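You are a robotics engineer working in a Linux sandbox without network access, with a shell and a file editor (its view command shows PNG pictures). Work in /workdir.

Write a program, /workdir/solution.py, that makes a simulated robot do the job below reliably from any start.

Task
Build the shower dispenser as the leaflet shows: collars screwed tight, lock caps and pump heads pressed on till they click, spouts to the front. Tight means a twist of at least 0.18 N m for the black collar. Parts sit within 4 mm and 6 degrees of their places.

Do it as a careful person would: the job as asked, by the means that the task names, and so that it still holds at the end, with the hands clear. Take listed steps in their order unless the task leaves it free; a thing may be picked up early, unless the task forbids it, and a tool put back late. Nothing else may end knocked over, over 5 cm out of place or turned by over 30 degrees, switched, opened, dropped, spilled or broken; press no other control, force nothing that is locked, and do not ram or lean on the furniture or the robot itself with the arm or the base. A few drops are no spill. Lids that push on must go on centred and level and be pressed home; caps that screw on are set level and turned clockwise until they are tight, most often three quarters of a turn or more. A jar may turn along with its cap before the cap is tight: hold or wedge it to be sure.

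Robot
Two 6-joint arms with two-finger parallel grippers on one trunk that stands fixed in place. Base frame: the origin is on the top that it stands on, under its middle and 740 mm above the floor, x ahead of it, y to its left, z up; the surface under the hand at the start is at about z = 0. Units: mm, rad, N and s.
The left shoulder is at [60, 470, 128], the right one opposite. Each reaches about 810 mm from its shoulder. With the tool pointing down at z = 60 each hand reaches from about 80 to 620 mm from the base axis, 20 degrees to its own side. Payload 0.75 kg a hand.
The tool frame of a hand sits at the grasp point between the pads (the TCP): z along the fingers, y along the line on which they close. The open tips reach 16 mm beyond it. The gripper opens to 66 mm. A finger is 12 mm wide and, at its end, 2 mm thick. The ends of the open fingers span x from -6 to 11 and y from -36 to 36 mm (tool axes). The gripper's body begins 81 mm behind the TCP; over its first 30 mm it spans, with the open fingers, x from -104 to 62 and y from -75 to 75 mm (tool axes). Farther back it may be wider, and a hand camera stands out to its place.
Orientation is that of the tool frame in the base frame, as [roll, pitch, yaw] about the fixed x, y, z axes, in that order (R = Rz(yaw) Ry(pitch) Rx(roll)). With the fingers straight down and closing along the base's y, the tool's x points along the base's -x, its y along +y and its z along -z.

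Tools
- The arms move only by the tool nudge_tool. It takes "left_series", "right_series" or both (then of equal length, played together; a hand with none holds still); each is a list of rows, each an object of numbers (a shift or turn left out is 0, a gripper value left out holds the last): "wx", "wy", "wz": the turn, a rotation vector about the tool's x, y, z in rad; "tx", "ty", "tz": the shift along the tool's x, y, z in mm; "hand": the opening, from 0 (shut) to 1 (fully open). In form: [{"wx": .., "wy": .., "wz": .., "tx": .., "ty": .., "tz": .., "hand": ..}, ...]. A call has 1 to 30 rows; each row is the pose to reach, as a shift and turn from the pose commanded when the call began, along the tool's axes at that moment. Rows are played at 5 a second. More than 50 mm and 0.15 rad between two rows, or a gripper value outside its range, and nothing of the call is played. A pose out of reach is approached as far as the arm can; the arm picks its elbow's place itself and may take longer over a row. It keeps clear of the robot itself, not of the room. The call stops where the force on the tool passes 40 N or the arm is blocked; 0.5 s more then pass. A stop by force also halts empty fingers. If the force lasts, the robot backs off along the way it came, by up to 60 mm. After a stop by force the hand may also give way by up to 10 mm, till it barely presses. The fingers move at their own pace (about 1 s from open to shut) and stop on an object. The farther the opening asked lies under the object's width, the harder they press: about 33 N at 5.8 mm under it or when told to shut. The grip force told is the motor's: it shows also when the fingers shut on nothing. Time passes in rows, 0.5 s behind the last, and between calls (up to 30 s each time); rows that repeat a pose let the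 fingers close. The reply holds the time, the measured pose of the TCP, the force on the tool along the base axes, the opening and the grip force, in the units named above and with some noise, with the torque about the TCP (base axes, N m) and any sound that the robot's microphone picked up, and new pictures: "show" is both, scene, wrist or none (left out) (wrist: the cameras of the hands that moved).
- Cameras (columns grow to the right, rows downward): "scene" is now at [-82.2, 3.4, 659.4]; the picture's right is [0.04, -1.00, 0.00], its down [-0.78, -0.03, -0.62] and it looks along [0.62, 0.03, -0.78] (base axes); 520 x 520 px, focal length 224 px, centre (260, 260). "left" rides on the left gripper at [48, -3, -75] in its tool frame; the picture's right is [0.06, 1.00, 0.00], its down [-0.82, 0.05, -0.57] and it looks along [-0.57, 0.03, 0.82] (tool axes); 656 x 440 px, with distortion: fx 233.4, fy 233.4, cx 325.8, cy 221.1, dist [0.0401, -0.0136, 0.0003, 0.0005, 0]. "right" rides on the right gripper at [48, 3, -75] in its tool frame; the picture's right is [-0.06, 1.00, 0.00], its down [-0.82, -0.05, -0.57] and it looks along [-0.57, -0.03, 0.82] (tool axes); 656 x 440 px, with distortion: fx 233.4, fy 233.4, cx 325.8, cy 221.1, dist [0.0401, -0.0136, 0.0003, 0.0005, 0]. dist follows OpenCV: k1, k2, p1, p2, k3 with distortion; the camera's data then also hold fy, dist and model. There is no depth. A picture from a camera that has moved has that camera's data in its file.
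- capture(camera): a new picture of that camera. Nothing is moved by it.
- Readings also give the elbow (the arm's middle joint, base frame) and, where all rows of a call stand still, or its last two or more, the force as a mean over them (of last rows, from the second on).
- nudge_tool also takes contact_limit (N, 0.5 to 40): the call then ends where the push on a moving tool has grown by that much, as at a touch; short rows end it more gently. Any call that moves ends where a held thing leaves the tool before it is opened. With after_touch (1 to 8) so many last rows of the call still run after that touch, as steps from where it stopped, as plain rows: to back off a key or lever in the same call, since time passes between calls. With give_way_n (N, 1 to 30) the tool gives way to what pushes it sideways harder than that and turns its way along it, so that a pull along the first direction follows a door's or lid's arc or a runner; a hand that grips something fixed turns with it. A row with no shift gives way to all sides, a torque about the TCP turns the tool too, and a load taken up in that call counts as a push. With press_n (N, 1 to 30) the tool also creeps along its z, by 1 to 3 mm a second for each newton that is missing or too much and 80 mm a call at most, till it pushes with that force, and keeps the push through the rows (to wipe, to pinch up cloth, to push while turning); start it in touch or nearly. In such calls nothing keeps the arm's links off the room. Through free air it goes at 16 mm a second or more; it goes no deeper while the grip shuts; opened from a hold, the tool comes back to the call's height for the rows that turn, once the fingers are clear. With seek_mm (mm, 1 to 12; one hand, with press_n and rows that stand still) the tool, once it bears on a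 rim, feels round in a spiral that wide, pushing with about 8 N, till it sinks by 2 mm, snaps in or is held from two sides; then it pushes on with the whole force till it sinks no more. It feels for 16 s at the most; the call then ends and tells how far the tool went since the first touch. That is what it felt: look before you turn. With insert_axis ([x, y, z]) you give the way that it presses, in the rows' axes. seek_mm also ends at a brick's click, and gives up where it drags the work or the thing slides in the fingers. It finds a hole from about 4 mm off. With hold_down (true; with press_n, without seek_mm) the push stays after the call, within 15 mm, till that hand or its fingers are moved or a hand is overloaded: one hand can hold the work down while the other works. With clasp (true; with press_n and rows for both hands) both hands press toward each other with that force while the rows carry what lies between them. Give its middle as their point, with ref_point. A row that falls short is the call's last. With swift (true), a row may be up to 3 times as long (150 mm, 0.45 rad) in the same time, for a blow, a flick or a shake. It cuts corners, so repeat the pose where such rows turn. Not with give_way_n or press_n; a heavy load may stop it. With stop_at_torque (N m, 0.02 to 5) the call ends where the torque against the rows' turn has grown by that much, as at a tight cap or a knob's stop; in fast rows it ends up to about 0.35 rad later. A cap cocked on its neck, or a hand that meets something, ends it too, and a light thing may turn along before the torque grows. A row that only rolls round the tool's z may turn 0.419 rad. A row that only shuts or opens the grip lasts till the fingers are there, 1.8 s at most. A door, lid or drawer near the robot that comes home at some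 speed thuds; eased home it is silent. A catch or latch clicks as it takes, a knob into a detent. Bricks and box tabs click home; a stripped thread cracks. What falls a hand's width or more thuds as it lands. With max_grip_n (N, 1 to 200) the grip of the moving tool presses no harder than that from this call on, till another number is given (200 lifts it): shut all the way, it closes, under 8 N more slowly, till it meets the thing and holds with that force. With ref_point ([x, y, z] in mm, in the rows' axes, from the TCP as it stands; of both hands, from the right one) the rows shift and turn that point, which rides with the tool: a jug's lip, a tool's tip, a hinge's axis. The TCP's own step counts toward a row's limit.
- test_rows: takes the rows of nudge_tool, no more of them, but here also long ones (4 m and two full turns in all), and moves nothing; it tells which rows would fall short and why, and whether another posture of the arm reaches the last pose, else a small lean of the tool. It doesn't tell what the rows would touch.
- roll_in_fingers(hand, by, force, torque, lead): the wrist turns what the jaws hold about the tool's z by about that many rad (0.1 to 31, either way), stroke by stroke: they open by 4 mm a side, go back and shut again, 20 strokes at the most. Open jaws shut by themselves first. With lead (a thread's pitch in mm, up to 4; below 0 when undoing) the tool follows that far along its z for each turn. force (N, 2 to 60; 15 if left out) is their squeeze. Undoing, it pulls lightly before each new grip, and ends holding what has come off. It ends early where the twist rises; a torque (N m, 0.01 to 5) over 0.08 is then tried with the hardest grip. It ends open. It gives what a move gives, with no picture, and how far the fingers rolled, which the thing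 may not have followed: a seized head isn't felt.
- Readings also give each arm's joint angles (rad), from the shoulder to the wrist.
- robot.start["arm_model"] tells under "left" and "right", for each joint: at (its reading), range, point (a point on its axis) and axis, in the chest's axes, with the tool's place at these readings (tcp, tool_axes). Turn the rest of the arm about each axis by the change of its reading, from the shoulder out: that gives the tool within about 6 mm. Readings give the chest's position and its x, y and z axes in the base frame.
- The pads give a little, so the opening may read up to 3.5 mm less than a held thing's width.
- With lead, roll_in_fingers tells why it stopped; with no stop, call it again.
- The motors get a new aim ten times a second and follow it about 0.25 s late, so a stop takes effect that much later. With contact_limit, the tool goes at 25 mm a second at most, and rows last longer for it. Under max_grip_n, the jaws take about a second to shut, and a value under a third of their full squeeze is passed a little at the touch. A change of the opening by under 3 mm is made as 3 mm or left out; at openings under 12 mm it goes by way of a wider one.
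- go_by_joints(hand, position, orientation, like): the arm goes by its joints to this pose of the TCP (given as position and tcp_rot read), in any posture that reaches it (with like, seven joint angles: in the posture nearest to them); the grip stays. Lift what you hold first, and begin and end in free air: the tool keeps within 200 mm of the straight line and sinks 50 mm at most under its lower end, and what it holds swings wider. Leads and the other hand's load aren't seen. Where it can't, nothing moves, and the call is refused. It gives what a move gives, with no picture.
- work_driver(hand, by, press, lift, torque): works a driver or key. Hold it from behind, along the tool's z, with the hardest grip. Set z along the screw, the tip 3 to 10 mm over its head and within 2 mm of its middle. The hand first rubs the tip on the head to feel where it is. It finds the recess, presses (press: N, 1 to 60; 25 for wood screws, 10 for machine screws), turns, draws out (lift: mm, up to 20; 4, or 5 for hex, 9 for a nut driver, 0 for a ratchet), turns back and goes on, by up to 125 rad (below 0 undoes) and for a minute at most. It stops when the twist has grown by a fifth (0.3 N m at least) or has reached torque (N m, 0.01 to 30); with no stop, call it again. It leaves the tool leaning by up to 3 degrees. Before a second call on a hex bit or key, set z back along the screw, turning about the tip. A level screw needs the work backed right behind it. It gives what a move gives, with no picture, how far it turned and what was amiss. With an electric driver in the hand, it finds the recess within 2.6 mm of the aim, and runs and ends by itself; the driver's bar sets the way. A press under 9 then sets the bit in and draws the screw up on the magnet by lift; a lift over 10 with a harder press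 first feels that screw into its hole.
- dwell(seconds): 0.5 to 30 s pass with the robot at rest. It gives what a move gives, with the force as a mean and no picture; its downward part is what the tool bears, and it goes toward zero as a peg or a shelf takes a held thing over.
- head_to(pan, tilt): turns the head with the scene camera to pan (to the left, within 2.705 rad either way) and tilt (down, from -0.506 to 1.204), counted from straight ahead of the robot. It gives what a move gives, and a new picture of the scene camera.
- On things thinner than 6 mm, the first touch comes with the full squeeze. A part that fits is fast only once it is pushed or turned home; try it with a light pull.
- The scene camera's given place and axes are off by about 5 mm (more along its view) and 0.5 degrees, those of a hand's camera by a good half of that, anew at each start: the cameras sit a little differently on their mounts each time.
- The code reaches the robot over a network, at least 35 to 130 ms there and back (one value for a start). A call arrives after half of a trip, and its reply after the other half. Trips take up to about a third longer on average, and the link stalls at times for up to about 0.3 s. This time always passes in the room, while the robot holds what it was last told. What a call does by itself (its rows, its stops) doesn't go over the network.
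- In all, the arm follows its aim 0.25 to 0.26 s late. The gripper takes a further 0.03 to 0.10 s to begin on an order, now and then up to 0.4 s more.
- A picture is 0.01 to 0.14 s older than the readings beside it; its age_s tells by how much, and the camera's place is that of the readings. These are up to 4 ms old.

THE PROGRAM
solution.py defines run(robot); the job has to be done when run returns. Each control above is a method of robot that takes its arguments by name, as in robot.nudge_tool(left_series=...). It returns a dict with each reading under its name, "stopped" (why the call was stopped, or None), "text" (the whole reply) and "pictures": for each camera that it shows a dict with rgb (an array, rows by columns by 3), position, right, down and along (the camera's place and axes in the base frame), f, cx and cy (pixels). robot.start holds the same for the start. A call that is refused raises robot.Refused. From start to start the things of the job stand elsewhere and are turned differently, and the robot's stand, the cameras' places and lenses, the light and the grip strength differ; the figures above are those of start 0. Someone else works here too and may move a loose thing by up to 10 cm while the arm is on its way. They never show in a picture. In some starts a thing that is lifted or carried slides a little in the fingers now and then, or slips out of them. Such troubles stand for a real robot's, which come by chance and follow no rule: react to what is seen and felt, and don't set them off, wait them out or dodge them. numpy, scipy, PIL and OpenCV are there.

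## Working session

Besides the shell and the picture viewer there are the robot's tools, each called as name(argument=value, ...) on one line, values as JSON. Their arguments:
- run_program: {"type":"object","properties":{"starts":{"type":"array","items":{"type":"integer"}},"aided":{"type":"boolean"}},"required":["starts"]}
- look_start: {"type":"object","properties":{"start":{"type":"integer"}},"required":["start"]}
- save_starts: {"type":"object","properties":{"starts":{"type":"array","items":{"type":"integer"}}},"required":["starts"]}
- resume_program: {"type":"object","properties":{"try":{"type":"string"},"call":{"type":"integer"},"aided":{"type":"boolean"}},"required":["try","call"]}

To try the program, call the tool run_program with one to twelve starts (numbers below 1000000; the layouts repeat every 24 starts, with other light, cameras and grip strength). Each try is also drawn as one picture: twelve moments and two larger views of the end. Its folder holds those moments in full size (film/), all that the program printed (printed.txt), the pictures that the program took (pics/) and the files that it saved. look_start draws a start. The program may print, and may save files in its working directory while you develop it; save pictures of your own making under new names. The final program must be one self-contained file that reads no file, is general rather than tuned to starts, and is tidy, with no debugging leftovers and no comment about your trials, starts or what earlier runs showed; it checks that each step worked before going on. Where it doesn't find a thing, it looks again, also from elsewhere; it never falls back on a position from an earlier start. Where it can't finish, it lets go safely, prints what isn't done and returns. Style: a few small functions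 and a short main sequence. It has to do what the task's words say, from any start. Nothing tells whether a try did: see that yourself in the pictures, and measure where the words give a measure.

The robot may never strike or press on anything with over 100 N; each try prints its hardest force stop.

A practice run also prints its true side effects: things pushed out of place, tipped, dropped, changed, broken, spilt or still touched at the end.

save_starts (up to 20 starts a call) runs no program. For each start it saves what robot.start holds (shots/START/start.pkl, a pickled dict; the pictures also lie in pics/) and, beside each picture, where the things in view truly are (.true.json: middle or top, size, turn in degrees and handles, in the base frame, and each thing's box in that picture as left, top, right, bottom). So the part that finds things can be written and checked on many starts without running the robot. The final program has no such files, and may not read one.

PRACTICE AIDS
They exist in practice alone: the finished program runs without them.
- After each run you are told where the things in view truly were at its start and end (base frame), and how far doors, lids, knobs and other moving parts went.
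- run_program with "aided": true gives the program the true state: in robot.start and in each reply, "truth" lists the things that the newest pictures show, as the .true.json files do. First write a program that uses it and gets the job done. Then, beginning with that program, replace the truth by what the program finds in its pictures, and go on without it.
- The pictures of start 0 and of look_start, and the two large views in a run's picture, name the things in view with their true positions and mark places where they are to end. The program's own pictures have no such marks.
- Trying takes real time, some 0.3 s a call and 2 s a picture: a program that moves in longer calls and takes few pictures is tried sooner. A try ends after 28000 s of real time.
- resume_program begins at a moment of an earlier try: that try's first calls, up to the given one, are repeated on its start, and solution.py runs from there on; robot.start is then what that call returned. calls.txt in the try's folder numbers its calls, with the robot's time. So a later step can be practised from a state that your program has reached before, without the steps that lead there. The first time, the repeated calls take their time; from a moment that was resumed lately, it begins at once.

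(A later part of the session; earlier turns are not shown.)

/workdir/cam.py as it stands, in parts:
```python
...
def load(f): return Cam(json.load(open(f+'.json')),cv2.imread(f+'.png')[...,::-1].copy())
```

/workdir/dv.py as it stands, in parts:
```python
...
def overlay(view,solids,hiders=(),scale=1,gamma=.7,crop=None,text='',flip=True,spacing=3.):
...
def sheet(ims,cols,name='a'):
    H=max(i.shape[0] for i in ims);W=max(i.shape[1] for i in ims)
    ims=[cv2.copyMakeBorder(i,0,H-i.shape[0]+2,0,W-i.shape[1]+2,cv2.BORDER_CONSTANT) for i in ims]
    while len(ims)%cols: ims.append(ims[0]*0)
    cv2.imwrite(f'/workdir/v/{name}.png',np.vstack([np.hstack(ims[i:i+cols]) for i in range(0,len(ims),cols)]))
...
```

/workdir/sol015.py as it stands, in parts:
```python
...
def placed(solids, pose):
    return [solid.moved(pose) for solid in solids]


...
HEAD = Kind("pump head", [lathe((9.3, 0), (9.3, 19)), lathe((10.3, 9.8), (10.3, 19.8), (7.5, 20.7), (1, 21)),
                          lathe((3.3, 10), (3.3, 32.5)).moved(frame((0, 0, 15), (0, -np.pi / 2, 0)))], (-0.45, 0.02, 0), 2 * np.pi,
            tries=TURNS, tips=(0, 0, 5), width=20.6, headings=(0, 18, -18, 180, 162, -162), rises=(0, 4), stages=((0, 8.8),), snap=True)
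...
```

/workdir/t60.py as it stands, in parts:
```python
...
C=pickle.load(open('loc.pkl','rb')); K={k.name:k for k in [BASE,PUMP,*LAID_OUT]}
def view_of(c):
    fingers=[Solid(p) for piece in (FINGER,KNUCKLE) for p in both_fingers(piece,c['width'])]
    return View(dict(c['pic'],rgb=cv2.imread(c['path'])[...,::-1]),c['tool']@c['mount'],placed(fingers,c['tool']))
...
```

```bash
cd /workdir && cat src/b_vision.py src/g_bench.py
```

```text
# ---------------------------------------------------------------- outlines in pictures

class View:
    """A picture, freed of distortion, with its camera's pose and the solids that stand in front of everything."""

    def __init__(self, picture, pose=None, hiders=()):
        self.focal, self.centre = picture["f"], np.array([picture["cx"], picture["cy"]])
        lens = np.array([[self.focal, 0, self.centre[0]], [0, self.focal, self.centre[1]], [0, 0, 1]])
        rgb = np.asarray(picture["rgb"], np.float32)
        self.size = np.array(rgb.shape[1::-1])
        maps = cv2.initUndistortRectifyMap(lens, np.array(picture.get("dist", [0] * 5), float), None, lens,
                                           rgb.shape[1::-1], cv2.CV_32FC1)
        self.rgb = cv2.GaussianBlur(cv2.remap(rgb, *maps, cv2.INTER_CUBIC, borderMode=cv2.BORDER_REPLICATE), (0, 0), 0.6)
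        self.grain = 0.6 + np.median(norm(self.rgb[2:] - self.rgb[:-2], axis=2))
        logs = np.log(self.rgb.clip(0) + 12)
        self.tones = logs[..., [1, 0, 2]] - logs[..., 1:2] * np.float32([0, 1, 1])
        if pose is None:
            axes = Rotation.from_matrix(np.array([picture[k] for k in ("right", "down", "along")]).T)
            pose = frame(picture["position"], axes.as_rotvec())
        self.picture, self.pose, self.hiders = picture, pose, list(hiders)
        self.table, self.paints = self.table_tone(), {}

    def project(self, points):
        seen = apply(inv(self.pose), points)
        return seen[..., :2] / np.maximum(seen[..., 2:], 1.0) * self.focal + self.centre

    def inside(self, pixels, border=8):
        return ((pixels > border) & (pixels < self.size - border)).all(-1)

    def pick(self, image, pixels):
        at = np.rint(pixels).astype(int).clip(0, self.size - 1)
        return image[at[..., 1], at[..., 0]]

    def table_tone(self):
        """The tone of the brighter part of the picture's share that looks down."""
        pixels = grid(((8, self.size[0]), (8, self.size[1])), 12)[:, :2]
        rays = np.c_[(pixels - self.centre) / self.focal, np.ones(len(pixels))] @ self.pose[:3, :3].T
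        tones = self.pick(self.tones, pixels[rays[:, 2] <= np.median(rays[:, 2])])
        return np.median(tones[tones[:, 0] >= np.percentile(tones[:, 0], 40)], axis=0)

    def paint(self, kind):
        """How well each pixel agrees with the kind's colour; None for grey and shiny kinds."""
        if kind not in self.paints:
            self.paints[kind] = likeness(self.tones - self.table, kind) if norm(kind.tone) > 0.7 else None
        return self.paints[kind]

    @cached_property
    def ridges(self):
        """For each of eight directions, how clearly each pixel lies on an edge that faces that way."""
        dx, dy = (cv2.Sobel(self.rgb, cv2.CV_32F, *d, scale=0.25) for d in ((1, 0), (0, 1)))
        slopes = [norm(np.float32(np.cos(a)) * dx + np.float32(np.sin(a)) * dy, axis=2) for a in np.arange(8) * np.pi / 8]
        return np.array([cv2.GaussianBlur((s - slopes[k - 4]).clip(0) / (s + np.float32(5 * self.grain)), (0, 0), 1.2)
                         for k, s in enumerate(slopes)])


def likeness(contrast, kind):
    """How well colour contrasts agree with the kind's, from 0 to 1."""
    weights = np.float32([kind.shade, 1, 1])
    contrast, tone = contrast * weights, np.float32(kind.tone) * weights
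    amount = np.maximum(contrast @ tone / (tone @ tone), 1e-3)
    aside = norm(contrast - amount[..., None] * tone, axis=-1) / (0.04 + 0.3 * norm(contrast, axis=-1))
    return np.exp(-aside ** 2 - 1.5 * np.log(amount) ** 2)


def outline(view, solids, hiders, near=None, spacing=3.0):
    """Points along the edges of the solids that the view shows, and the edges' directions."""
    eye, found = view.pose[:3, 3], []
    for k, solid in enumerate(solids):
        a, b = solid.points[solid.edges.T]
        facing = ((eye - a)[:, None] * solid.normals).sum(2) > 0
        sharp = (solid.normals[:, 0] * solid.normals[:, 1]).sum(1) < 0.5
        shown = (facing[:, 0] != facing[:, 1]) | (facing.all(1) & sharp)
        lengths = np.minimum(norm(view.project(a) - view.project(b), axis=1), 900) * shown
        ends = np.cumsum(lengths)
        marks = np.arange(spacing / 2, ends[-1], spacing)
        i = np.searchsorted(ends, marks)
        share = (ends[i] - marks) / lengths[i]
        found.append(np.c_[a[i] + share[:, None] * (b - a)[i], (b - a)[i], np.full(len(i), k)])
    found = np.vstack(found)
    found = found[view.inside(view.project(found[:, :3])) & (apply(inv(view.pose), found[:, :3])[:, 2] > 15)]
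    if near:
        found = found[near.distance(found[:, :3]) < 25]
    for k, solid in enumerate([*solids, *hiders, *view.hiders]):
        found = found[(found[:, 6] == k) | ~solid.hides(eye, found[:, :3])]
    return found[:, :3], found[:, 3:6] / norm(found[:, 3:6], axis=1, keepdims=True)


def linearise(view, points, directions, pivot):
    """Pixels and edge normals of the points, and how the pixels move as the pivot shifts and turns."""
    pixels = view.project(points)
    along = view.project(points + 0.01 * directions) - pixels
    normals = along[:, ::-1] * (1, -1) / (norm(along, axis=1, keepdims=True) + 1e-12)
    rates = [(view.project(apply(pivot @ frame(d[:3], d[3:]) @ inv(pivot), points)) - pixels) * 1e4 for d in 1e-4 * np.eye(6)]
    return pixels, normals, np.stack(rates, -1)


def nearest_edges(view, pixels, normals, reach):
    """How far along each normal the clearest nearby edge lies, and its weight from 0 to 1."""
    steps = np.arange(-reach - 1.5, reach + 1.6, 0.5)
    profile = 0
    for aside in (-1, 0, 1):
        line = pixels[:, None] + steps[:, None] * normals[:, None] + aside * (normals[:, ::-1] * (1, -1))[:, None]
        profile += cv2.remap(view.rgb, line.astype(np.float32), None, cv2.INTER_LINEAR, borderMode=cv2.BORDER_REPLICATE) / 3
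    slope, steps = norm(profile[:, 3:] - profile[:, :-3], axis=2), steps[1:-2] + 0.25
    before, here, after = slope[:, :-2], slope[:, 1:-1], slope[:, 2:]
    clear = (here / (here + 6 * view.grain)) * (here >= before) * (here > after) * (here > 1.5 * view.grain)
    pick = np.arange(len(pixels)), np.argmax(clear * np.exp(-0.5 * (steps[1:-1] / reach) ** 2), 1)
    bend = np.minimum(before[pick] - 2 * here[pick] + after[pick], -1e-6)
    return steps[1:-1][pick[1]] + 0.25 * np.clip((before[pick] - after[pick]) / bend, -1, 1), clear[pick]


def inward(view, solids, pixels, normals):
    """Short steps into the solids' silhouette from these points of their outline; zero at the points within it."""
    mask = np.zeros(view.size[::-1], np.int32)
    for solid in solids:
        cv2.fillConvexPoly(mask, cv2.convexHull(np.rint(view.project(solid.points)).astype(np.int32)), 1)
    steps = 2.5 * normals
    return steps * (view.pick(mask, pixels + steps) - view.pick(mask, pixels - steps))[:, None]


def coarse_search(view, pixels, normals, rates, spread, paint, inwards):
    """The step within about twice the spread that lays the most of the outline on edges, and around the paint."""
    few = slice(None, None, 1 + len(pixels) // 200)
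    pixels, rates, inwards = pixels[few], rates[few], inwards[few]
    facing = np.round(np.arctan2(normals[few, 1], normals[few, 0]) * 8 / np.pi).astype(int) % 8
    dice = np.random.default_rng(0)
    fine = np.minimum(spread / 2, 2 / (np.sqrt((rates ** 2).sum(1).mean(0)) + 1e-9))
    steps = dice.uniform(-2, 2, (int(np.clip(np.prod(2 * spread / fine) / 10, 400, 20000)), 6)) * spread
    for scale in (1.0, 0.5, 0.25, 0):
        at = np.rint(pixels + (steps @ rates.reshape(-1, 6).T).reshape(len(steps), -1, 2)).astype(int).clip(0, view.size - 1)
        scores = view.ridges[facing, at[..., 1], at[..., 0]].mean(1) - 0.003 * ((steps / spread) ** 2).sum(1)
        if paint is not None:
            scores += 0.5 * (view.pick(paint, at + inwards) - view.pick(paint, at - inwards)).mean(1)
        best = steps[np.argsort(-scores)[:20]]
        steps = np.vstack([best, np.repeat(best, 30, 0) + dice.normal(size=(600, 6)) * fine * scale])
    return best[0]


class Fit:
    """Lays solids over a view. They may shift and turn about the pivot's axes by about the given spread.

    move carries them to where they are seen; match is the share of their outline that lies on edges there.
    With paint, fill and spill tell how much of it lies just inside and just outside. With near, only the
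    outline close to that solid counts.
    """

    def __init__(self, view, solids, pivot, spread, hiders=(), paint=None, near=None):
        spread = np.array(spread, float)
        self.step, self.move, self.match, self.count = np.zeros(6), np.eye(4), 0.0, 0
        self.covariance, self.fill, self.spill = np.diag(spread ** 2), 1.0, 0.0
        for reach in (0, 3, 2, 1.5, 1.5):
            moved = placed(solids, self.move)
            points, directions = outline(view, moved, hiders, near)
            if len(points) < 12:
                self.match = 0.0
                return
            pixels, normals, rates = linearise(view, points, directions, pivot @ frame(self.step[:3]))
            inwards = 0 * normals if paint is None else inward(view, moved, pixels, normals)
            if reach:
                self.refine(*nearest_edges(view, pixels, normals, reach), (normals[..., None] * rates).sum(1), spread, reach / 3)
            else:
                self.step = coarse_search(view, pixels, normals, rates, spread, paint, inwards)
            self.move = pivot @ frame(self.step[:3], self.step[3:]) @ inv(pivot)
        if inwards.any():
            self.fill, self.spill = (view.pick(paint, pixels + side * inwards)[inwards.any(1)].mean() for side in (1, -1))

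    def refine(self, offsets, clear, rates, spread, scale):
        change = np.zeros(6)
        for _ in range(5):
            misses = offsets - rates @ change
            weighted = rates.T * clear / (1 + (misses / scale) ** 2) / (2 * scale) ** 2
            self.covariance = inv(weighted @ rates + np.diag(spread ** -2))
            change = self.covariance @ (weighted @ offsets - self.step / spread ** 2)
        self.step = self.step + change
        self.match, self.count = float(np.mean((np.abs(misses) < 0.8) & (clear > 0.25))), len(offsets)


# ---------------------------------------------------------------- the bench: what is where, and getting about

LAID_OUT = [*BOTTLES.values(), RACK, LEAFLET, BAR, *PLATES.values(), *[CAP] * 2, *[COLLAR] * 3, *[HEAD] * 3]
PANS = (0.0, 0.4, -0.4)
BASE_VIEWS = ((0, 25, 150, 200), (40, 15, 110, 190), (-35, 40, 200, 190), (0, 5, 60, 185), (70, 20, 120, 185), (0, 45, 260, 230),
              (20, 35, 170, 210), (-20, 20, 110, 200))


class Bench:
    """The robot's two arms and all that it knows of the things before it."""

    def __init__(self, robot):
        self.robot, self.arms = robot, [Arm(robot, side) for side in ("left", "right")]
        self.built, self.fixed, self.loose = [], [], []
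        self.stands, self.mistaken, self.surveys = {}, [], 0

    def solids(self, without=None, sure=False):
        things = [thing for thing in self.built + self.fixed + [thing for thing in self.loose if thing.sure or not sure] if thing is not without]
        return ROBOT + [solid for thing in things for solid in thing.solids] + sum(self.stands.values(), [])

    def travel(self, arm, goal):
        """Goes up, across and down to the goal, no higher than it takes for the hand and its load to clear everything."""
        goal, obstacles = arm.within_reach(goal), self.solids(arm.load)
        points = dots(placed(arm.load.kind.solids, arm.held)) if arm.load else np.zeros((0, 3))
        for height in max(arm.pose[2, 3], goal[2, 3]) + np.arange(0, 220, 15):
            start, end = (arm.within_reach(raised(pose, height - pose[2, 3])) for pose in (arm.pose, goal))
            across = arm.path(start, end)
            if all(clearances(arm, arm.pose_at(joints, arm.errors), arm.width, obstacles, points).min() > 14 for joints in across):
                up = arm.path(arm.pose, start, 20) if height > arm.pose[2, 3] + 1 else []
                down = arm.path(end, goal, 15) if height > goal[2, 3] + 1 else []
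                return arm.go(up + across + down)
        raise Trouble(f"no clear way for the {arm.side} arm")

    def park(self, but=None):
        """Takes the arms to the sides of the table, out of each other's way and out of the head's view."""
        for arm in self.arms:
            side = np.sign(arm.shoulder[1])
            rest = pointing(arm.shoulder + (260, 40 * side, 130), 0.15 * side)
            if arm is not but and norm(gap(arm.pose, rest)[:3]) > 40:
                arm.regain()
                self.travel(arm, rest)

    def register(self, view):
        """The move that carries the built-up dispenser to where a hand's view shows it."""
        solids = [solid for thing in self.built for solid in thing.solids]
        hiders = [solid for thing in self.loose for solid in thing.solids]
        for scale in (1, 3):
            fit = Fit(view, solids, view.pose, scale * np.array([2, 2, 2, 0.008, 0.008, 0.008]), hiders)
            if fit.match > 0.58 - 0.06 * scale:
                return fit.move
        raise Trouble("the dispenser is not seen where it should be")

    def seat(self, view, part, host, offset):
        """Where a hand's view shows the held part's place, going by the host's outline close to it."""
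        move = self.register(view)
        goal = move @ host.pose @ offset
        guides = [solid for thing in host.stack for solid in placed(thing.solids, move)]
        hiders = [solid for thing in self.built if thing not in host.stack for solid in placed(thing.solids, move)]
        fit = Fit(view, guides, goal, (1.5, 1.5, 0.2, 1e-4, 1e-4, 1e-4), part.solids + hiders, near=part.kind.solids[0].moved(goal))
        if fit.match < 0.55 or fit.count < 25:
            return goal
        for thing in host.stack if host.kind is not BASE else ():
            thing.pose = inv(move) @ fit.move @ move @ thing.pose
        return fit.move @ goal

    def survey(self):
        """Looks over the table with the head, each time from another side, and notes where everything stands."""
        self.park()
        view = View(self.robot.head_to(pan=PANS[self.surveys % len(PANS)], tilt=1.0)["pictures"]["scene"])
        self.surveys += 1
        if not self.built:
            match, pose = spot(view, BASE, ROBOT)
            if match < 0.4:
                raise Trouble("the dispenser's base is not found")
            self.fasten(Thing(BASE, upright(*pose[:2, 3], 0, yaw_of(pose))))
        base = self.built[0]
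        fit = Fit(view, base.solids, base.pose, (5, 5, 8, 0.003, 0.003, 0.015), [s for t in self.built[1:] for s in t.solids])
        view.pose = inv(fit.move) @ view.pose
        self.loose = [thing for thing in self.loose if thing.kind is PUMP]
        for kind in LAID_OUT:
            if sum(thing.kind is kind for thing in self.built + self.fixed + self.loose) < LAID_OUT.count(kind):
                match, pose = spot(view, kind, self.solids() + self.mistaken)
                if pose is not None:
                    self.note(Thing(kind, pose))

    def note(self, thing):
        (self.fixed if thing.kind in (RACK, LEAFLET) else self.loose).append(thing)
        if thing.kind is RACK:
            self.loose += [Thing(PUMP, thing.pose @ upright(0, y, PUMP.rest)) for y in HANGERS]

    def fasten(self, part, host=None):
        """Counts a part as built in. All that is on one bottle shifts together."""
        part.stack = host.stack if host and host.kind is not BASE else []
        part.stack.append(part)
        self.built.append(part)
        self.loose = [thing for thing in self.loose if thing is not part]

    def calibrate(self, arm):
        """Learns the camera's place on the hand and the arm's offsets, from views of the base."""
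        base, seen = self.built[0], []
        bearing = np.arctan2(*(base.pose[:3, 3] - arm.shoulder)[1::-1])
        self.park(but=arm)
        for swing, tilt, back, height in BASE_VIEWS:
            heading = bearing - np.sign(bearing) * np.radians(swing)
            point = apply(upright(*base.pose[:2, 3], 0, heading), (-back, 0, height))
            tool = arm.within_reach(pointing(point, heading, np.radians(tilt)))
            if len(seen) < 6 and strain(arm, tool) < np.inf and clearances(arm, tool, OPEN, self.solids()).min() > 25:
                self.travel(arm, tool)
                seen.append((arm.look().picture, arm.joints))
        arm.find_mount([picture for picture, _ in seen])
        hiders = [solid for thing in self.loose for solid in thing.solids]
        for picture, joints in seen + seen:
            if not any(joints is sighting[0] for sighting in arm.sightings):
                view = arm.view(picture, joints)
                pivot = frame(arm.pose_at(joints, arm.errors)[:3, 3])
                fit = Fit(view, base.solids, pivot, np.repeat((5, 0.02) if arm.sightings else (8, 0.05), 3), hiders)
                if fit.match > 0.6:
                    arm.learn(joints, view, fit, pivot)
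        if len(arm.sightings) < 3:
            raise Trouble(f"the {arm.side} hand's camera does not find the base")

    def locate(self, view, part):
        """Updates a loose part and its neighbours from a hand's view."""
        match, pose = spot(view, part.kind, self.solids(part), part.pose)
        if match < 0.4:
            self.mistaken += placed([lathe((20, 0), (20, 20))], part.pose)
            self.loose.remove(part)
            raise Trouble(f"the {part.kind.name} is not where it was seen")
        part.pose, part.sure = pose, True
        for other in self.loose + self.fixed:
            if other is not part and norm(gap(other.pose, pose)[:2]) < 130:
                match, better = spot(view, other.kind, self.solids(other), other.pose)
                if match > 0.55:
                    other.pose, other.sure = better, True

    def free_spots(self):
        """Bare places on the table that both arms reach, the roomiest first."""
        spots = grid(((120, 300), (-140, 141)), 20) + (0, 0, 5)
        room = np.min([solid.distance(spots) for solid in self.solids()], axis=0)
        ranks = np.argsort(norm(spots - (200, 0, 0), axis=1) / 10 - np.minimum(room, 70))
        return [spots[i, :2] for i in ranks[:20] if room[i] > 38]
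```

```bash
cd /workdir && cat src/z_hooks.py x_feel.py; cat mock.py
```

```text
# ================= DEV HOOKS
import pickle, traceback, time as _time, sys as _sys
np.set_printoptions(precision=2, suppress=True, linewidth=220)
DEV = dict(calls=[], fits=[], moves=[], notes=[])
_LOGF = open("dev.txt", "w")
def dlog(*a):
    t = DEV["calls"][-1][2].get("time",0) if DEV["calls"] else 0
    print("[%d %.0f]" % (len(DEV["calls"]), t), *a, file=_LOGF, flush=True)
class Proxy:
    def __init__(s, r): s.r = r; s.start = r.start; s.Refused = r.Refused; DEV["start"] = s.strip(r.start, 0)
    def strip(s, rep, n):
        for c, p in rep.get("pictures", {}).items(): p["file"] = "%03d_%s" % (n, c)
        out = dict(rep); out["pictures"] = {c: {k: v for k, v in p.items() if k != "rgb"} for c, p in rep.get("pictures", {}).items()}
        return out
    def __getattr__(s, name):
        def call(**kw):
            rep = getattr(s.r, name)(**kw)
            DEV["calls"].append((name, kw, s.strip(rep, len(DEV["calls"]) + 1)))
            if rep.get("stopped"): dlog("STOP", name, rep["stopped"][:150])
            if "heard" in rep: dlog("HEARD", rep["heard"])
            if "out of reach" in rep["text"]: dlog("REACH", [l for l in rep["text"].splitlines() if "out of reach" in l])
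            return rep
        return call
_vi = View.__init__
def _vinit(self, picture, *a, **k):
    _vi(self, picture, *a, **k); self.file = picture.get("file")
View.__init__ = _vinit
_SEEN = {}
def _raw(solids): return [_SEEN.setdefault(s.points.tobytes(), (s.points.astype(np.float32), s.planes.astype(np.float32), s.edges, s.normals.astype(np.float32), s.bores)) for s in solids]
_fi = Fit.__init__
def _finit(self, view, solids, pivot, spread, hiders=(), *a, **k):
    _fi(self, view, solids, pivot, spread, hiders, *a, **k)
    f = _sys._getframe(1)
    while f.f_code.co_name in ("<genexpr>", "<listcomp>"): f = f.f_back
    who = f.f_code.co_name + "<" + f.f_back.f_code.co_name
    if who.startswith("find_mount") or who.startswith("fitted") and (f.f_locals["share"] == 1 or "scene" in view.file or self.match < 0.4): return
    DEV["fits"].append(dict(who=who, file=view.file, pose=view.pose, solids=_raw(solids), hiders=_raw([*hiders, *view.hiders]), pivot=pivot, spread=spread, move=self.move, match=self.match, step=self.step, fill=self.fill, count=self.count))
    if not who.startswith(("fitted", "calibrate")): dlog("   fit", len(DEV["fits"]) - 1, who, view.file, self.step * [1, 1, 1, 57.3, 57.3, 57.3], "m %.2f n %d f %.2f" % (self.match, self.count, self.fill))
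Fit.__init__ = _finit
_af = Arm.follow
def _follow(self, path, push=0.0, free=True, **o):
    q0, trim = self.joints, self.trim.copy(); done = _af(self, path, push, free, **o)
    DEV["moves"].append(dict(n=len(DEV["calls"]), side=self.side, who=_sys._getframe(1).f_code.co_name, q0=q0, want=path[-1], q=self.joints, aim=self.aim, way=self.way, trim=trim, push=push, free=free, done=done, lost=self.lost, rows=len(path), errors=self.errors))
    return done
Arm.follow = _follow
def _trace(owner, name, fmt):
    f = owner[name] if isinstance(owner, dict) else getattr(owner, name)
    def g(*a, **k):
        try: r = f(*a, **k)
        except Trouble as e: dlog(name.upper(), "TROUBLE", e); raise
        try: dlog(name.upper(), fmt(r, *a, **k))
        except Exception as e: dlog(name.upper(), "fmt", e)
        return r
    owner.__setitem__(name, g) if isinstance(owner, dict) else setattr(owner, name, g)
def _p(T): return "(%.1f %.1f %.1f | %.1f %.1f %.1f)" % (*T[:3, 3], *(57.3 * twist(upright(0, 0, 0, -yaw_of(T)) @ T)[3:5]), 57.3 * yaw_of(T))
def _g(a, b): return "(%.1f %.1f %.1f | %.1f %.1f %.1f)" % tuple(gap(a, b) * [1, 1, 1, 57.3, 57.3, 57.3])
_G = globals()
_trace(_G, "take", lambda r, b, p, g: "%s %s" % (p.kind.name, r and "%s tilt %.0f cost %.1f w %.1f" % (r.arm.side, 57.3 * (np.pi - lean_of(r.grip)), r.cost, r.arm.width)))
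_trace(_G, "lower", lambda r, a, t, f: "%.1f floor %s off %s F %s" % (r, f, _g(t, a.pose), a.reply[a.side + "_force"]))
_trace(_G, "press", lambda r, a, t: "%s off %s %s" % (r, _g(t, a.pose), " ".join("%d:%.1f" % (m["push"], a.pose_at(m["q"], a.errors)[2, 3] - t[2, 3]) for m in DEV["moves"][-5:] if m["who"] == "press")))
_trace(_G, "inspect", lambda r, b, a, p: "%s %s" % (p.kind.name, _p(inv(b.built[0].pose) @ p.pose)))
_trace(_G, "line_up", lambda r, b, a, h, o, z, bias: "%s z %.1f bias %s miss %s" % (a.load.kind.name, z, bias, _g(raised(r, z) @ a.held, a.load.pose)))
_trace(_G, "pass_rim", lambda r, *a: r)
_trace(Bench, "locate", lambda r, b, v, p: "%s %s %s" % (p.kind.name, _p(p.pose), [(i, round(f["match"], 2)) for i, f in enumerate(DEV["fits"]) if f["file"] == v.file][:4]))
_trace(_G, "recover", lambda r, *a: "")
_trace(_G, "move_part", lambda r, *a: r)
_trace(Bench, "survey", lambda r, b: " ".join("%s %.0f %.0f;" % (t.kind.name, *t.pose[:2, 3]) for t in b.built[:1] + b.fixed + b.loose))
_trace(Bench, "calibrate", lambda r, b, a: "%s %d %s" % (a.side, len(a.sightings), a.errors * ([1000] * 6 + [1] * 3)))
_trace(_G, "turn_down", lambda r, a, t: "%.2f w %.1f %s" % (r, a.width, [round(1000 * (m["aim"][5] - m["q"][5])) for m in DEV["moves"][-9:]]))
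ALLK = [BASE, PUMP, *LAID_OUT]
def snap(b):
    things = b.built + b.fixed + b.loose
    return copy.deepcopy(dict(things=[(t.kind.name, t.pose, t.source, t.sure, t.stack and [things.index(u) for u in t.stack]) for t in things], n=(len(b.built), len(b.fixed)), surveys=b.surveys,
        stands={k.name: [s.points for s in v] for k, v in b.stands.items()},
        arms=[dict({k: getattr(a, k) for k in ("errors", "mount", "way", "trim", "held", "aim", "lost")}, load=things.index(a.load) if a.load else None) for a in b.arms]))
def unsnap(robot, d):
    b = Bench(robot); K = {k.name: k for k in ALLK}; things = [Thing(K[n], p, s, u) for n, p, s, u, _ in d["things"]]; stacks = {}
    for t, x in zip(things, d["things"]):
        if x[4]: t.stack = stacks.setdefault(tuple(x[4]), [things[i] for i in x[4]])
    i, j = d["n"]; b.built, b.fixed, b.loose, b.surveys = things[:i], things[i:i + j], things[i + j:], d["surveys"]
    b.stands = {K[k]: [Solid(p) for p in v] for k, v in d["stands"].items()}
    for a, x in zip(b.arms, d["arms"]):
        a.__dict__.update(x); a.load = None if x["load"] is None else things[x["load"]]; a.read(robot.start)
    return b
DEV["snaps"] = []
def _snapped(name):
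    f = _G[name]
    def g(b, *a, **k):
        DEV["snaps"].append((len(DEV["calls"]), name, snap(b))); return f(b, *a, **k)
    _G[name] = g
for _n in ("put", "install", "screw"): _snapped(_n)
ATTEMPTS = 3
_inst = install
def install(bench, kind, host, offset):
    try: return _inst(bench, kind, host, offset)
    except Trouble as e:
        dlog("GIVEUP", e); print("GIVEUP", e)
        if kind in PLATES.values() or kind in (CAP, HEAD): return None
        raise
_run = run
def run(robot):
    try: _run(Proxy(robot))
    except BaseException: dlog(traceback.format_exc()); print(traceback.format_exc()[-300:])
    finally: pickle.dump(DEV, open("dev.pkl", "wb"))
import base64 as _b64, pickle as _pk
STATE = _pk.loads(_b64.b64decode(@STATE@))
def swirl(arm, depth, radius, circles=9, grow=False):
    arm.way = np.array([0, 1, 0, 0, 0, 0.0])
    start = arm.joints + arm.lag(arm.joints, arm.way); rates = arm.rates(arm.held[:3, 3]); aims = []
    for t in np.linspace(0, 1, 8 * circles + 1)[1:]:
        step = np.zeros(6); step[1] = -depth * t / rates[2, 1]; a = 2 * np.pi * circles * t
        r = radius * (min(1, 1.2 * t) if grow else min(1, 12 * t)) * min(1, 16 * (1 - t))
        step[3:] = np.linalg.solve(rates[np.ix_([0, 1, 5], [3, 4, 5])], (r * np.cos(a), r * np.sin(a), 0)); aims.append(start + step)
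    out = []
    for k in range(0, len(aims), 24):
        arm.play(aims[k:k + 24]); out.append((arm.pose[2, 3], arm.reply[arm.side + "_force"][2]))
    return out
def seek(arm, depth, mm, n):
    arm.dip(depth - 3); down = (arm.pose[:3, :3].T @ (0, 0, -1)).tolist()
    arm.read(arm.robot.nudge_tool(**{arm.side + "_series": [{"tz": 0.0}] * 3}, press_n=n, seek_mm=mm, insert_axis=down)); arm.aim, arm.lost = arm.joints, True
    dlog("SEEK", [l for l in arm.reply["text"].splitlines() if not l.startswith(("left_", "right_", "chest", "head", "time", "picture", "truth", "stops so")) and "joints allow" not in l])
    return [(arm.pose[2, 3], arm.reply[arm.side + "_force"][2])]
def plain(arm, depth):
    arm.dip(depth); return [(arm.pose[2, 3], arm.reply[arm.side + "_force"][2])]
def run(robot):
    bench = unsnap(robot, STATE); arm = [a for a in bench.arms if a.load][0]; kind = arm.load.kind
    pumps = [t for t in bench.built if t.kind is PUMP]; host = [p for p in pumps if not any(t.kind is kind for t in p.stack)][0]
    offset = upright(0, 0, 24, yaw_of(bench.built[0].pose) - yaw_of(host.pose)) if kind is HEAD else upright(0, 0, -6, yaw_of(STATE_GOAL(arm, host)) - yaw_of(host.pose))
    rim = kind.stages[0][1]; bench.travel(arm, raised(host.pose @ offset, rim + 10) @ inv(arm.held))
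    if kind is COLLAR: tool = line_up(bench, arm, host, offset, rim + GAP, np.zeros(3)); lower(arm, tool, 20); rim = 15
    for name, f in TESTS:
        for dx, dy in OFFS:
            tool = line_up(bench, arm, host, offset, rim + GAP - 1, np.array([dx, dy, 0.0])); arm.sounds = ""
            z0 = arm.pose[2, 3] - tool[2, 3]; out = f(arm, z0 - rim + 4.5); v = arm.look(); T = arm.reply["truth"]; g = (host.pose @ offset)[:2, 3]
            T = [t["centre"] for n in (kind.name, "tube") for t in T if n in t["name"] and norm(np.array(t["centre"][:2]) - g) < 25]
            dlog("TRIAL", name, (dx, dy), " ".join("%.1f/%d" % (z - tool[2, 3], F) for z, F in out), "off", gap(tool, arm.pose)[:2].round(1), T, arm.sounds)
            if "snap" in arm.sounds: return
            arm.follow(arm.plumb(arm.pose, rim + GAP + 1 - arm.pose[2, 3] + tool[2, 3]), free=False); arm.regain()
def STATE_GOAL(arm, host):
    P = [(strain(arm, upright(*host.pose[:3, 3], a) @ upright(0, 0, 0, 0) @ inv(arm.held)), a) for a in np.arange(0, 6.28, np.pi / 12)]
    return upright(0, 0, 0, min(P)[1])
OFFS = [(0, 0), (2, 0), (0, 2), (-2, 0), (0, -2)]
TESTS = @TESTS@
# ideal mock: kinematics only, vision replaced by the layout
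from dv import *
import dv, traceback
from multiprocessing import Pool
def layout(s):
    th=[]
    for c in('scene','left','right'):
        for t in json.load(open(f'shots/{s}/pics/000_{c}.true.json'))['things']:
            if not any(t['name']==u['name'] and t['centre']==u['centre'] for u in th): th.append(t)
    P=max([t['centre'] for t in th if 'tube' in t['name']],key=lambda p:p[1]); xb,yb=P[0]-99.5,P[1]+244
    L=[(BASE,upright(xb,yb)),(RACK,upright(P[0],P[1]-56)),(LEAFLET,upright(xb+(120 if s in(2,5,10) else 228),yb-60*(s in(2,10))))]
    for t in th:
        n=t['name'].split(); x,y=t['centre'][:2]; a=np.radians(t['yaw'])
        if n[-1]=='bottle': L.append((BOTTLES[n[0]],upright(x,y,0,a)))
        if n[-1]=='plate': L.append((PLATES[n[0]],upright(x,y,4)))
        if n[-1]=='bar': L.append((BAR,upright(x,y,12)))
        if n[-1]=='collar': L.append((COLLAR,upright(x,y)))
        if n[-1]=='head': L.append((HEAD,upright(x,y,0,a+np.pi/2*(1 if s%2 else -1))@frame((11,0,0))))
    rg=np.random.default_rng(s); n=0
    while n<2:
        p=np.array([xb-rg.uniform(80,190),yb-rg.uniform(40,200),5])
        if min(so.distance(p[None])[0] for k,T in L for so in placed(k.solids,T))>40 and norm(p)>90: L.append((CAP,upright(*p[:2]))); n+=1
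    return L
class MFit:
    def __init__(s,*a,**k): s.move=np.eye(4); s.match=.9; s.count=200; s.step=np.zeros(6); s.covariance=np.eye(6)*1e-4; s.fill=1
class MView:
    def __init__(s,picture,pose=None,hiders=()): s.picture=picture; s.pose=np.eye(4) if pose is None else pose; s.hiders=list(hiders)
    def paint(s,k): return None
def one(s):
    L=layout(s); start=pickle.load(open(f'shots/{s}/start.pkl','rb')); out=[]; N=[0,0]
    class R:
        def head_to(s,**k): return dict(pictures=dict(scene={}))
        def roll_in_fingers(s,**k): return None
    R.start=start; used=[]
    def spot(view,kind,known,guess=None):
        if guess is not None: return .9,guess
        for i,(k,T) in enumerate(L):
            if k is kind and i not in used: used.append(i); return .9,T
        return 0,None
    def play(A,aims,opening=None,**k):
        N[0]+=1; N[1]+=len(A.rows(aims)); A.aim=aims[-1]; A.reply=dict(stopped=None,text='',pictures={A.side:{}})
        if opening is not None: A.width=opening or cur[0].width
        return True
    def follow(A,path,push=0,free=True,**k):
        play(A,path); A.joints=path[-1]
        if A.load: A.load.pose=A.pose@A.held
        return True
    cur=[None]; rd=Arm.read; tk=dv.take
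    def take(b,part,goal):
        cur[0]=part.kind; p=tk(b,part,goal)
        if p: out.append('%s%s%d:%.0f'%(part.kind.name.split()[-1][:2],p.arm.side[0].upper(),round(57.3*(np.pi-lean_of(p.grip))),p.cost)+('>%d,%d'%(*goal[:2,3],) if goal[2,3]==0 else ''))
        return p
    Arm.play=play; Arm.follow=follow; Arm.regain=lambda A:None; Arm.read=lambda A,r: r and rd(A,r)
    dv.press=lambda a,t:True; Arm.dip=lambda A,d:follow(A,A.plumb(A.pose,-d)); dv.turn_down=lambda a,t:12.7; dv.spot=spot; dv.Fit=MFit; dv.View=MView; dv.take=take; dv.fit_standing=lambda v,k,p,*a:(.9,p); t=time.time()
    try: dv.run(R())
    except Trouble as e: out.append('!! '+str(e))
    except Exception: out.append(traceback.format_exc()[-500:])
    Arm.read=rd; dv.take=tk
    print(s,'%ds'%(time.time()-t),N,' '.join(out),flush=True)
if __name__=='__main__': Pool(2).map(one,[int(a) for a in sys.argv[1:]] or range(24),1)
```

```bash
cd /workdir && cat lg; ls runs 2>/dev/null | head; ./lg 015 "PRESS" 0 99999 30 170 | head -60; cat t60.py t61.py
```

```text
#!/bin/bash
# lg RUN PATTERN [from] [to] [maxlines] [width]
grep -v -E "KEY|TEXT \['stops" runs/$1/dev.txt | grep -E "$2" | sed -e 's/np.float64//g' -e "s/, 'stops so far.*//" | awk -v a=${3:-0} -v b=${4:-99999} '{n=substr($1,2)+0; if(n>=a&&n<=b)print}' | cut -c1-${6:-170} | head -${5:-40}
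002_start1
004_start0
005_start0
005_start6
006_start0
006_start18
006_start6
008_start22
008_start4
009_start1
# locate test: t60.py OUT [kind words]
from dv import *
import dv
from multiprocessing import Pool
C=pickle.load(open('loc.pkl','rb')); K={k.name:k for k in [BASE,PUMP,*LAID_OUT]}
def view_of(c):
    fingers=[Solid(p) for piece in (FINGER,KNUCKLE) for p in both_fingers(piece,c['width'])]
    return View(dict(c['pic'],rgb=cv2.imread(c['path'])[...,::-1]),c['tool']@c['mount'],placed(fingers,c['tool']))
def shine(v,kind,pose):
    t=v.pick(v.tones,v.project(apply(pose,[p for r in(2,5,8) for p in circle(r,20)])))[:,0]; return np.percentile(t,90)-np.percentile(t,10)
def one(job):
    i,neg=job; c=C[i]; kind=K[neg or c['kind']]; v=view_of(c); tcp=c['tool'][:2,3]; rg=np.random.default_rng(i)
    same=[p for n,p in c['things'] if n==kind.name and abs(p[2,3]-kind.rest)<5 and norm(p[:2,3]-tcp)<100]
    T=None if neg or not same else min(same,key=lambda p:norm(p[:2,3]-tcp))
    known=ROBOT+[s for n,p in c['things'] if p is not T for s in placed(K[n].solids,p)]
    yaw=(yaw_of(T) if T is not None else 0)+(rg.uniform(-.35,.35) if len(kind.tries) in(1,5) else rg.uniform(-3,3))*bool(kind.period)
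    guess=upright(*(tcp if T is None else T[:2,3]+rg.normal(0,6,2)*(.4 if kind is PUMP else 1)),kind.rest,yaw); t=time.time()
    m,p=spot(v,kind,known,guess); r=dict(i=i,neg=T is None,kind=kind.name,m=m,p=p,T=T,t=time.time()-t)
    if p is not None:
        f=Fit(v,placed(kind.solids,p),p,(.3,.3,.3,1e-4,1e-4,1e-4),known+placed(kind.stand,p),v.paint(kind))
        r.update(fill=f.fill,spill=f.spill,col=colour_scores(v,kind,p,np.zeros((1,3)))[0],shine=shine(v,kind,p))
        if T is not None: r.update(e=norm(gap(p,T)[:2]),a=57.3*wrap(yaw_of(p)-yaw_of(T),kind.period or 1e-6))
    return r
if __name__=='__main__':
    cv2.setNumThreads(1); W=sys.argv[2:]
    jobs=[(i,None) for i,c in enumerate(C) if not W or c['kind'].split()[-1] in W]
    negs=[i for i,c in enumerate(C) if c['kind'].endswith(('plate','bar','pump'))][::5]
    jobs+=[(i,k) for j,i in enumerate(negs) for k in(HEAD.name,[CAP.name,COLLAR.name,PLATES['orange'].name][j%3]) if k!=C[i]['kind'] and (not W or k.split()[-1] in W)]
    pickle.dump(Pool(2).map(one,jobs,1),open(sys.argv[1],'wb'))
import pickle,sys,numpy as np,collections
R=pickle.load(open(sys.argv[1],'rb')); G=collections.defaultdict(list)
for r in R: G[r['kind'].split()[-1]].append(r)
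q=lambda L,k:'%s %s'%(k,np.round(np.percentile([r.get(k,0) for r in L],[0,10,50,100]),2)) if L else ''
for k,L in G.items():
    good=[r for r in L if not r['neg'] and r.get('e',99)<5 and abs(r['a'])<8]; bad=[r for r in L if not r['neg'] and not any(r is g for g in good)]; neg=[r for r in L if r['neg']]
    print(k,len(good),'t%.0f'%np.mean([r['t'] for r in L]),*[q(good,x) for x in('m','fill','col')+('shine',)*(k=='head')])
    f=lambda r:'%d:m%d f%d c%d s%d%s'%(r['i'],100*r['m'],100*r.get('fill',0),100*r.get('col',0),100*r.get('shine',0),' e%d a%d'%(r['e'],r['a']) if 'e' in r else '')
    if bad: print('   BAD',' | '.join(map(f,bad[:10])))
    if neg: print('   NEG',len(neg),' | '.join(map(f,sorted(neg,key=lambda r:-r['m'])[:5])))grep: runs/015/dev.txt: No such file or directory
```

```bash
cd /workdir && for s in 1 2 5 13 19; do ./lg 015_start$s "TAKE (lock cap|pump head) (l|r)|PRESS" 0 99999 14 150; done; cat sh.py; grep -n "^def \|^class " dv.py
```

```text
[363 683] TAKE lock cap left tilt 0 cost 1.9 w 16.9
[373 700] PRESS True off (-0.3 0.9 1.5 | -0.0 0.1 0.2) 
[389 737] TAKE lock cap right tilt 0 cost 1.8 w 17.1
[402 757] PRESS True off (-0.6 -0.3 1.9 | 0.0 -0.0 0.3) 
[1521 2339] TAKE pump head left tilt 0 cost 1.3 w 19.5
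[1541 2369] PRESS False off (-4.2 2.6 -13.8 | 1.0 1.7 0.3) 6:9.7 11:9.4 15:4.5 19:-3.1 23:-13.8
[1560 2394] PRESS False off (-3.2 2.2 -12.3 | -0.3 0.5 0.3) 6:-5.0 11:-7.7 15:-11.5 19:-11.9 23:-12.3
[1574 2412] PRESS False off (-2.5 0.9 -12.0 | -0.3 1.0 0.2) 6:-9.1 11:-11.0 15:-11.1 19:-11.3 23:-12.0
[1596 2440] PRESS False off (-1.2 0.5 -1.9 | -0.2 0.4 0.1) 6:-1.8 11:-1.8 15:-1.8 19:-2.0 23:-1.9
[1608 2456] PRESS False off (-1.8 0.5 -1.8 | -0.1 0.5 0.1) 6:-1.1 11:-1.3 15:-1.6 19:-1.7 23:-1.8
[1626 2478] PRESS False off (-3.7 2.4 -19.3 | 0.0 0.7 0.0) 6:-8.9 11:-15.8 15:-18.8 19:-19.3 23:-19.3
[1639 2496] PRESS False off (-3.6 3.9 -17.2 | 0.2 0.6 -0.0) 6:-8.0 11:-17.0 15:-17.2 19:-17.3 23:-17.2
[1659 2521] PRESS False off (-2.5 3.5 -16.9 | 0.6 0.7 0.2) 6:-5.8 11:-12.8 15:-16.3 19:-16.4 23:-16.9
[388 810] TAKE lock cap right tilt 0 cost 1.7 w 16.3
[401 832] PRESS True off (-0.3 0.1 -0.7 | 0.1 0.1 0.1) 
[416 863] TAKE lock cap right tilt 0 cost 3.1 w 16.8
[426 880] PRESS True off (-0.5 -0.2 0.7 | 0.1 -0.2 0.0) 
[955 1705] TAKE pump head right tilt 12 cost 0.8 w 19.4
[974 1735] PRESS True off (-2.6 0.2 -0.1 | 0.4 1.0 -0.2) 6:3.7 11:2.7 15:-0.1
[994 1784] TAKE pump head right tilt 0 cost 0.4 w 19.4
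[1007 1807] PRESS True off (-2.6 -0.9 -0.6 | 0.0 0.5 -0.1) 6:9.3 11:9.4 15:2.8 19:-0.6
[1027 1849] TAKE pump head right tilt 12 cost 2.3 w 19.4
[1041 1876] PRESS True off (1.5 -0.0 -0.7 | -0.2 -0.3 -0.1) 
[427 832] TAKE lock cap right tilt 12 cost 3.3 w 16.6
[442 857] PRESS True off (-0.8 0.2 0.1 | 0.0 -0.2 0.1) 
[458 886] TAKE lock cap right tilt 0 cost 1.9 w 16.3
[468 904] PRESS True off (0.3 0.8 -0.1 | 0.4 -0.1 0.3) 
[1029 1827] TAKE pump head right tilt 12 cost 1.8 w 19.2
[1043 1850] PRESS True off (0.8 0.5 -1.2 | 0.1 -0.2 0.0) 
[312 629] TAKE lock cap left tilt 12 cost 2.8 w 17.0
[322 647] PRESS True off (0.1 0.6 0.2 | 0.0 0.1 -0.2) 
[339 684] TAKE lock cap right tilt 0 cost 1.4 w 17.0
[351 704] PRESS True off (0.5 0.0 0.8 | 0.2 -0.3 0.0) 
[885 1562] TAKE pump head right tilt 12 cost 3.5 w 18.9
[905 1594] PRESS True off (-4.3 -1.0 -0.1 | 0.4 1.4 -0.1) 6:5.5 11:3.4 15:-0.1
[927 1637] TAKE pump head right tilt 0 cost 0.6 w 19.5
[944 1665] PRESS True off (-3.1 -1.9 -5.2 | -0.8 1.2 -0.0) 6:9.9 11:9.6 15:9.1 19:6.3 23:-5.2
[962 1713] TAKE pump head right tilt 0 cost 1.0 w 19.1
[982 1745] PRESS True off (-1.5 -0.8 -1.9 | -1.0 1.1 0.0) 6:8.5 11:8.4 15:8.1 19:8.2 23:-1.9
[308 618] TAKE lock cap left tilt 12 cost 2.7 w 16.6
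[323 641] PRESS True off (-0.0 0.2 -1.3 | 0.0 -0.0 0.1) 6:-0.8 11:-1.3
[345 707] TAKE lock cap right tilt 0 cost 1.9 w 16.8
[356 725] PRESS True off (-0.1 1.0 -0.5 | 0.2 -0.0 0.2) 
# sh.py RUN scale cropw croph cols fit...   (a+b overlays two fits of one view)
from dv import *
a=sys.argv[1:]; sc=float(a[1]); crop=(int(a[2]),int(a[3])) if int(a[2]) else None; ims=[]; RS={}
for x in a[5:]:
    run=a[0]
    if ':' in x: st,x=x.split(':'); run=a[0].split('_')[0]+'_start'+st
    R=RS.get(run) or RS.setdefault(run,Run(run)); S=[]
    for i in x.split('+'): v,s,f=R.fit(int(i)); S+=placed(s,f['move']); v0=v if len(S)==len(s) else v0
    ims.append(overlay(v0,S,scale=sc,crop=crop,text='%s %s m%.2f'%(x,f['file'],f['match']),flip='scene' not in f['file'],spacing=4))
sheet(ims,int(a[4]))
5:def pic(f):
7:def overlay(view,solids,hiders=(),scale=1,gamma=.7,crop=None,text='',flip=True,spacing=3.):
19:def sheet(ims,cols,name='a'):
24:def _mk(x):
26:class Fake:
29:class Run:
```

```bash
cd /workdir && export OMP_NUM_THREADS=1 OPENBLAS_NUM_THREADS=1 && sed -n 1,24p dv.py && cat > t62.py <<'E'
from t60 import *
R=pickle.load(open(sys.argv[1],'rb')); H=[r for r in R if r['kind']=='pump head' and not r['neg']]
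print(' '.join('%d:%d'%(r['i'],r.get('a',999)) for r in H))
ims=[]
for r in sorted(H,key=lambda r:-abs(r.get('a',999)))[:8]:
    v=view_of(C[r['i']]); p=r['p'] if r['p'] is not None else r['T']
    ims.append(overlay(v,placed(HEAD.solids,p),scale=2.5,crop=(110,110),text='%d m%.2f a%d'%(r['i'],r['m'],r.get('a',999)),spacing=6))
sheet(ims,4)
E
python3 t62.py l1.pkl
```

```text
# dev helpers
import sys,glob,pickle,json,time,os
for f in sorted(glob.glob('/workdir/src/[a-y]_*.py')): exec(compile(open(f).read(),f,'exec'))
np.set_printoptions(precision=2,suppress=True,linewidth=200)
def pic(f):
    d=json.load(open(f+'.json')); d['rgb']=cv2.imread(f+'.png')[...,::-1]; return d
def overlay(view,solids,hiders=(),scale=1,gamma=.7,crop=None,text='',flip=True,spacing=3.):
    im=(255*(view.rgb.clip(0,255)/255)**gamma).astype(np.uint8)[...,::-1]
    uv=view.project(outline(view,solids,hiders,None,spacing)[0]) if len(solids) else np.zeros((0,2))
    o=np.zeros(2)
    if crop is not None:
        c=(uv.min(0)+uv.max(0))/2 if len(uv) else view.size/2; h=np.array(crop)
        o=np.clip(c-h/2,0,view.size-h).astype(int); im=im[o[1]:o[1]+h[1],o[0]:o[0]+h[0]]
    im=cv2.resize(im,None,fx=scale,fy=scale,interpolation=cv2.INTER_CUBIC)
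    for u in (uv-o+.5)*scale-.5: cv2.circle(im,tuple(np.rint(u).astype(int).tolist()),int(scale>=2),(255,255,0),-1)
    if flip: im=im[::-1,::-1].copy()
    cv2.putText(im,text,(4,14),0,.45,(0,0,255),1)
    return im
def sheet(ims,cols,name='a'):
    H=max(i.shape[0] for i in ims);W=max(i.shape[1] for i in ims)
    ims=[cv2.copyMakeBorder(i,0,H-i.shape[0]+2,0,W-i.shape[1]+2,cv2.BORDER_CONSTANT) for i in ims]
    while len(ims)%cols: ims.append(ims[0]*0)
    cv2.imwrite(f'/workdir/v/{name}.png',np.vstack([np.hstack(ims[i:i+cols]) for i in range(0,len(ims),cols)]))
def _mk(x):
22:-16 23:0 24:0 45:-1 46:1 47:137 48:9 49:5 50:-3 51:10 52:6 53:-7 132:-2 171:1 172:0 173:0 174:-6 175:0 176:-1 234:5 235:-141 236:10 237:2 238:0 239:9 310:-173 311:0
```

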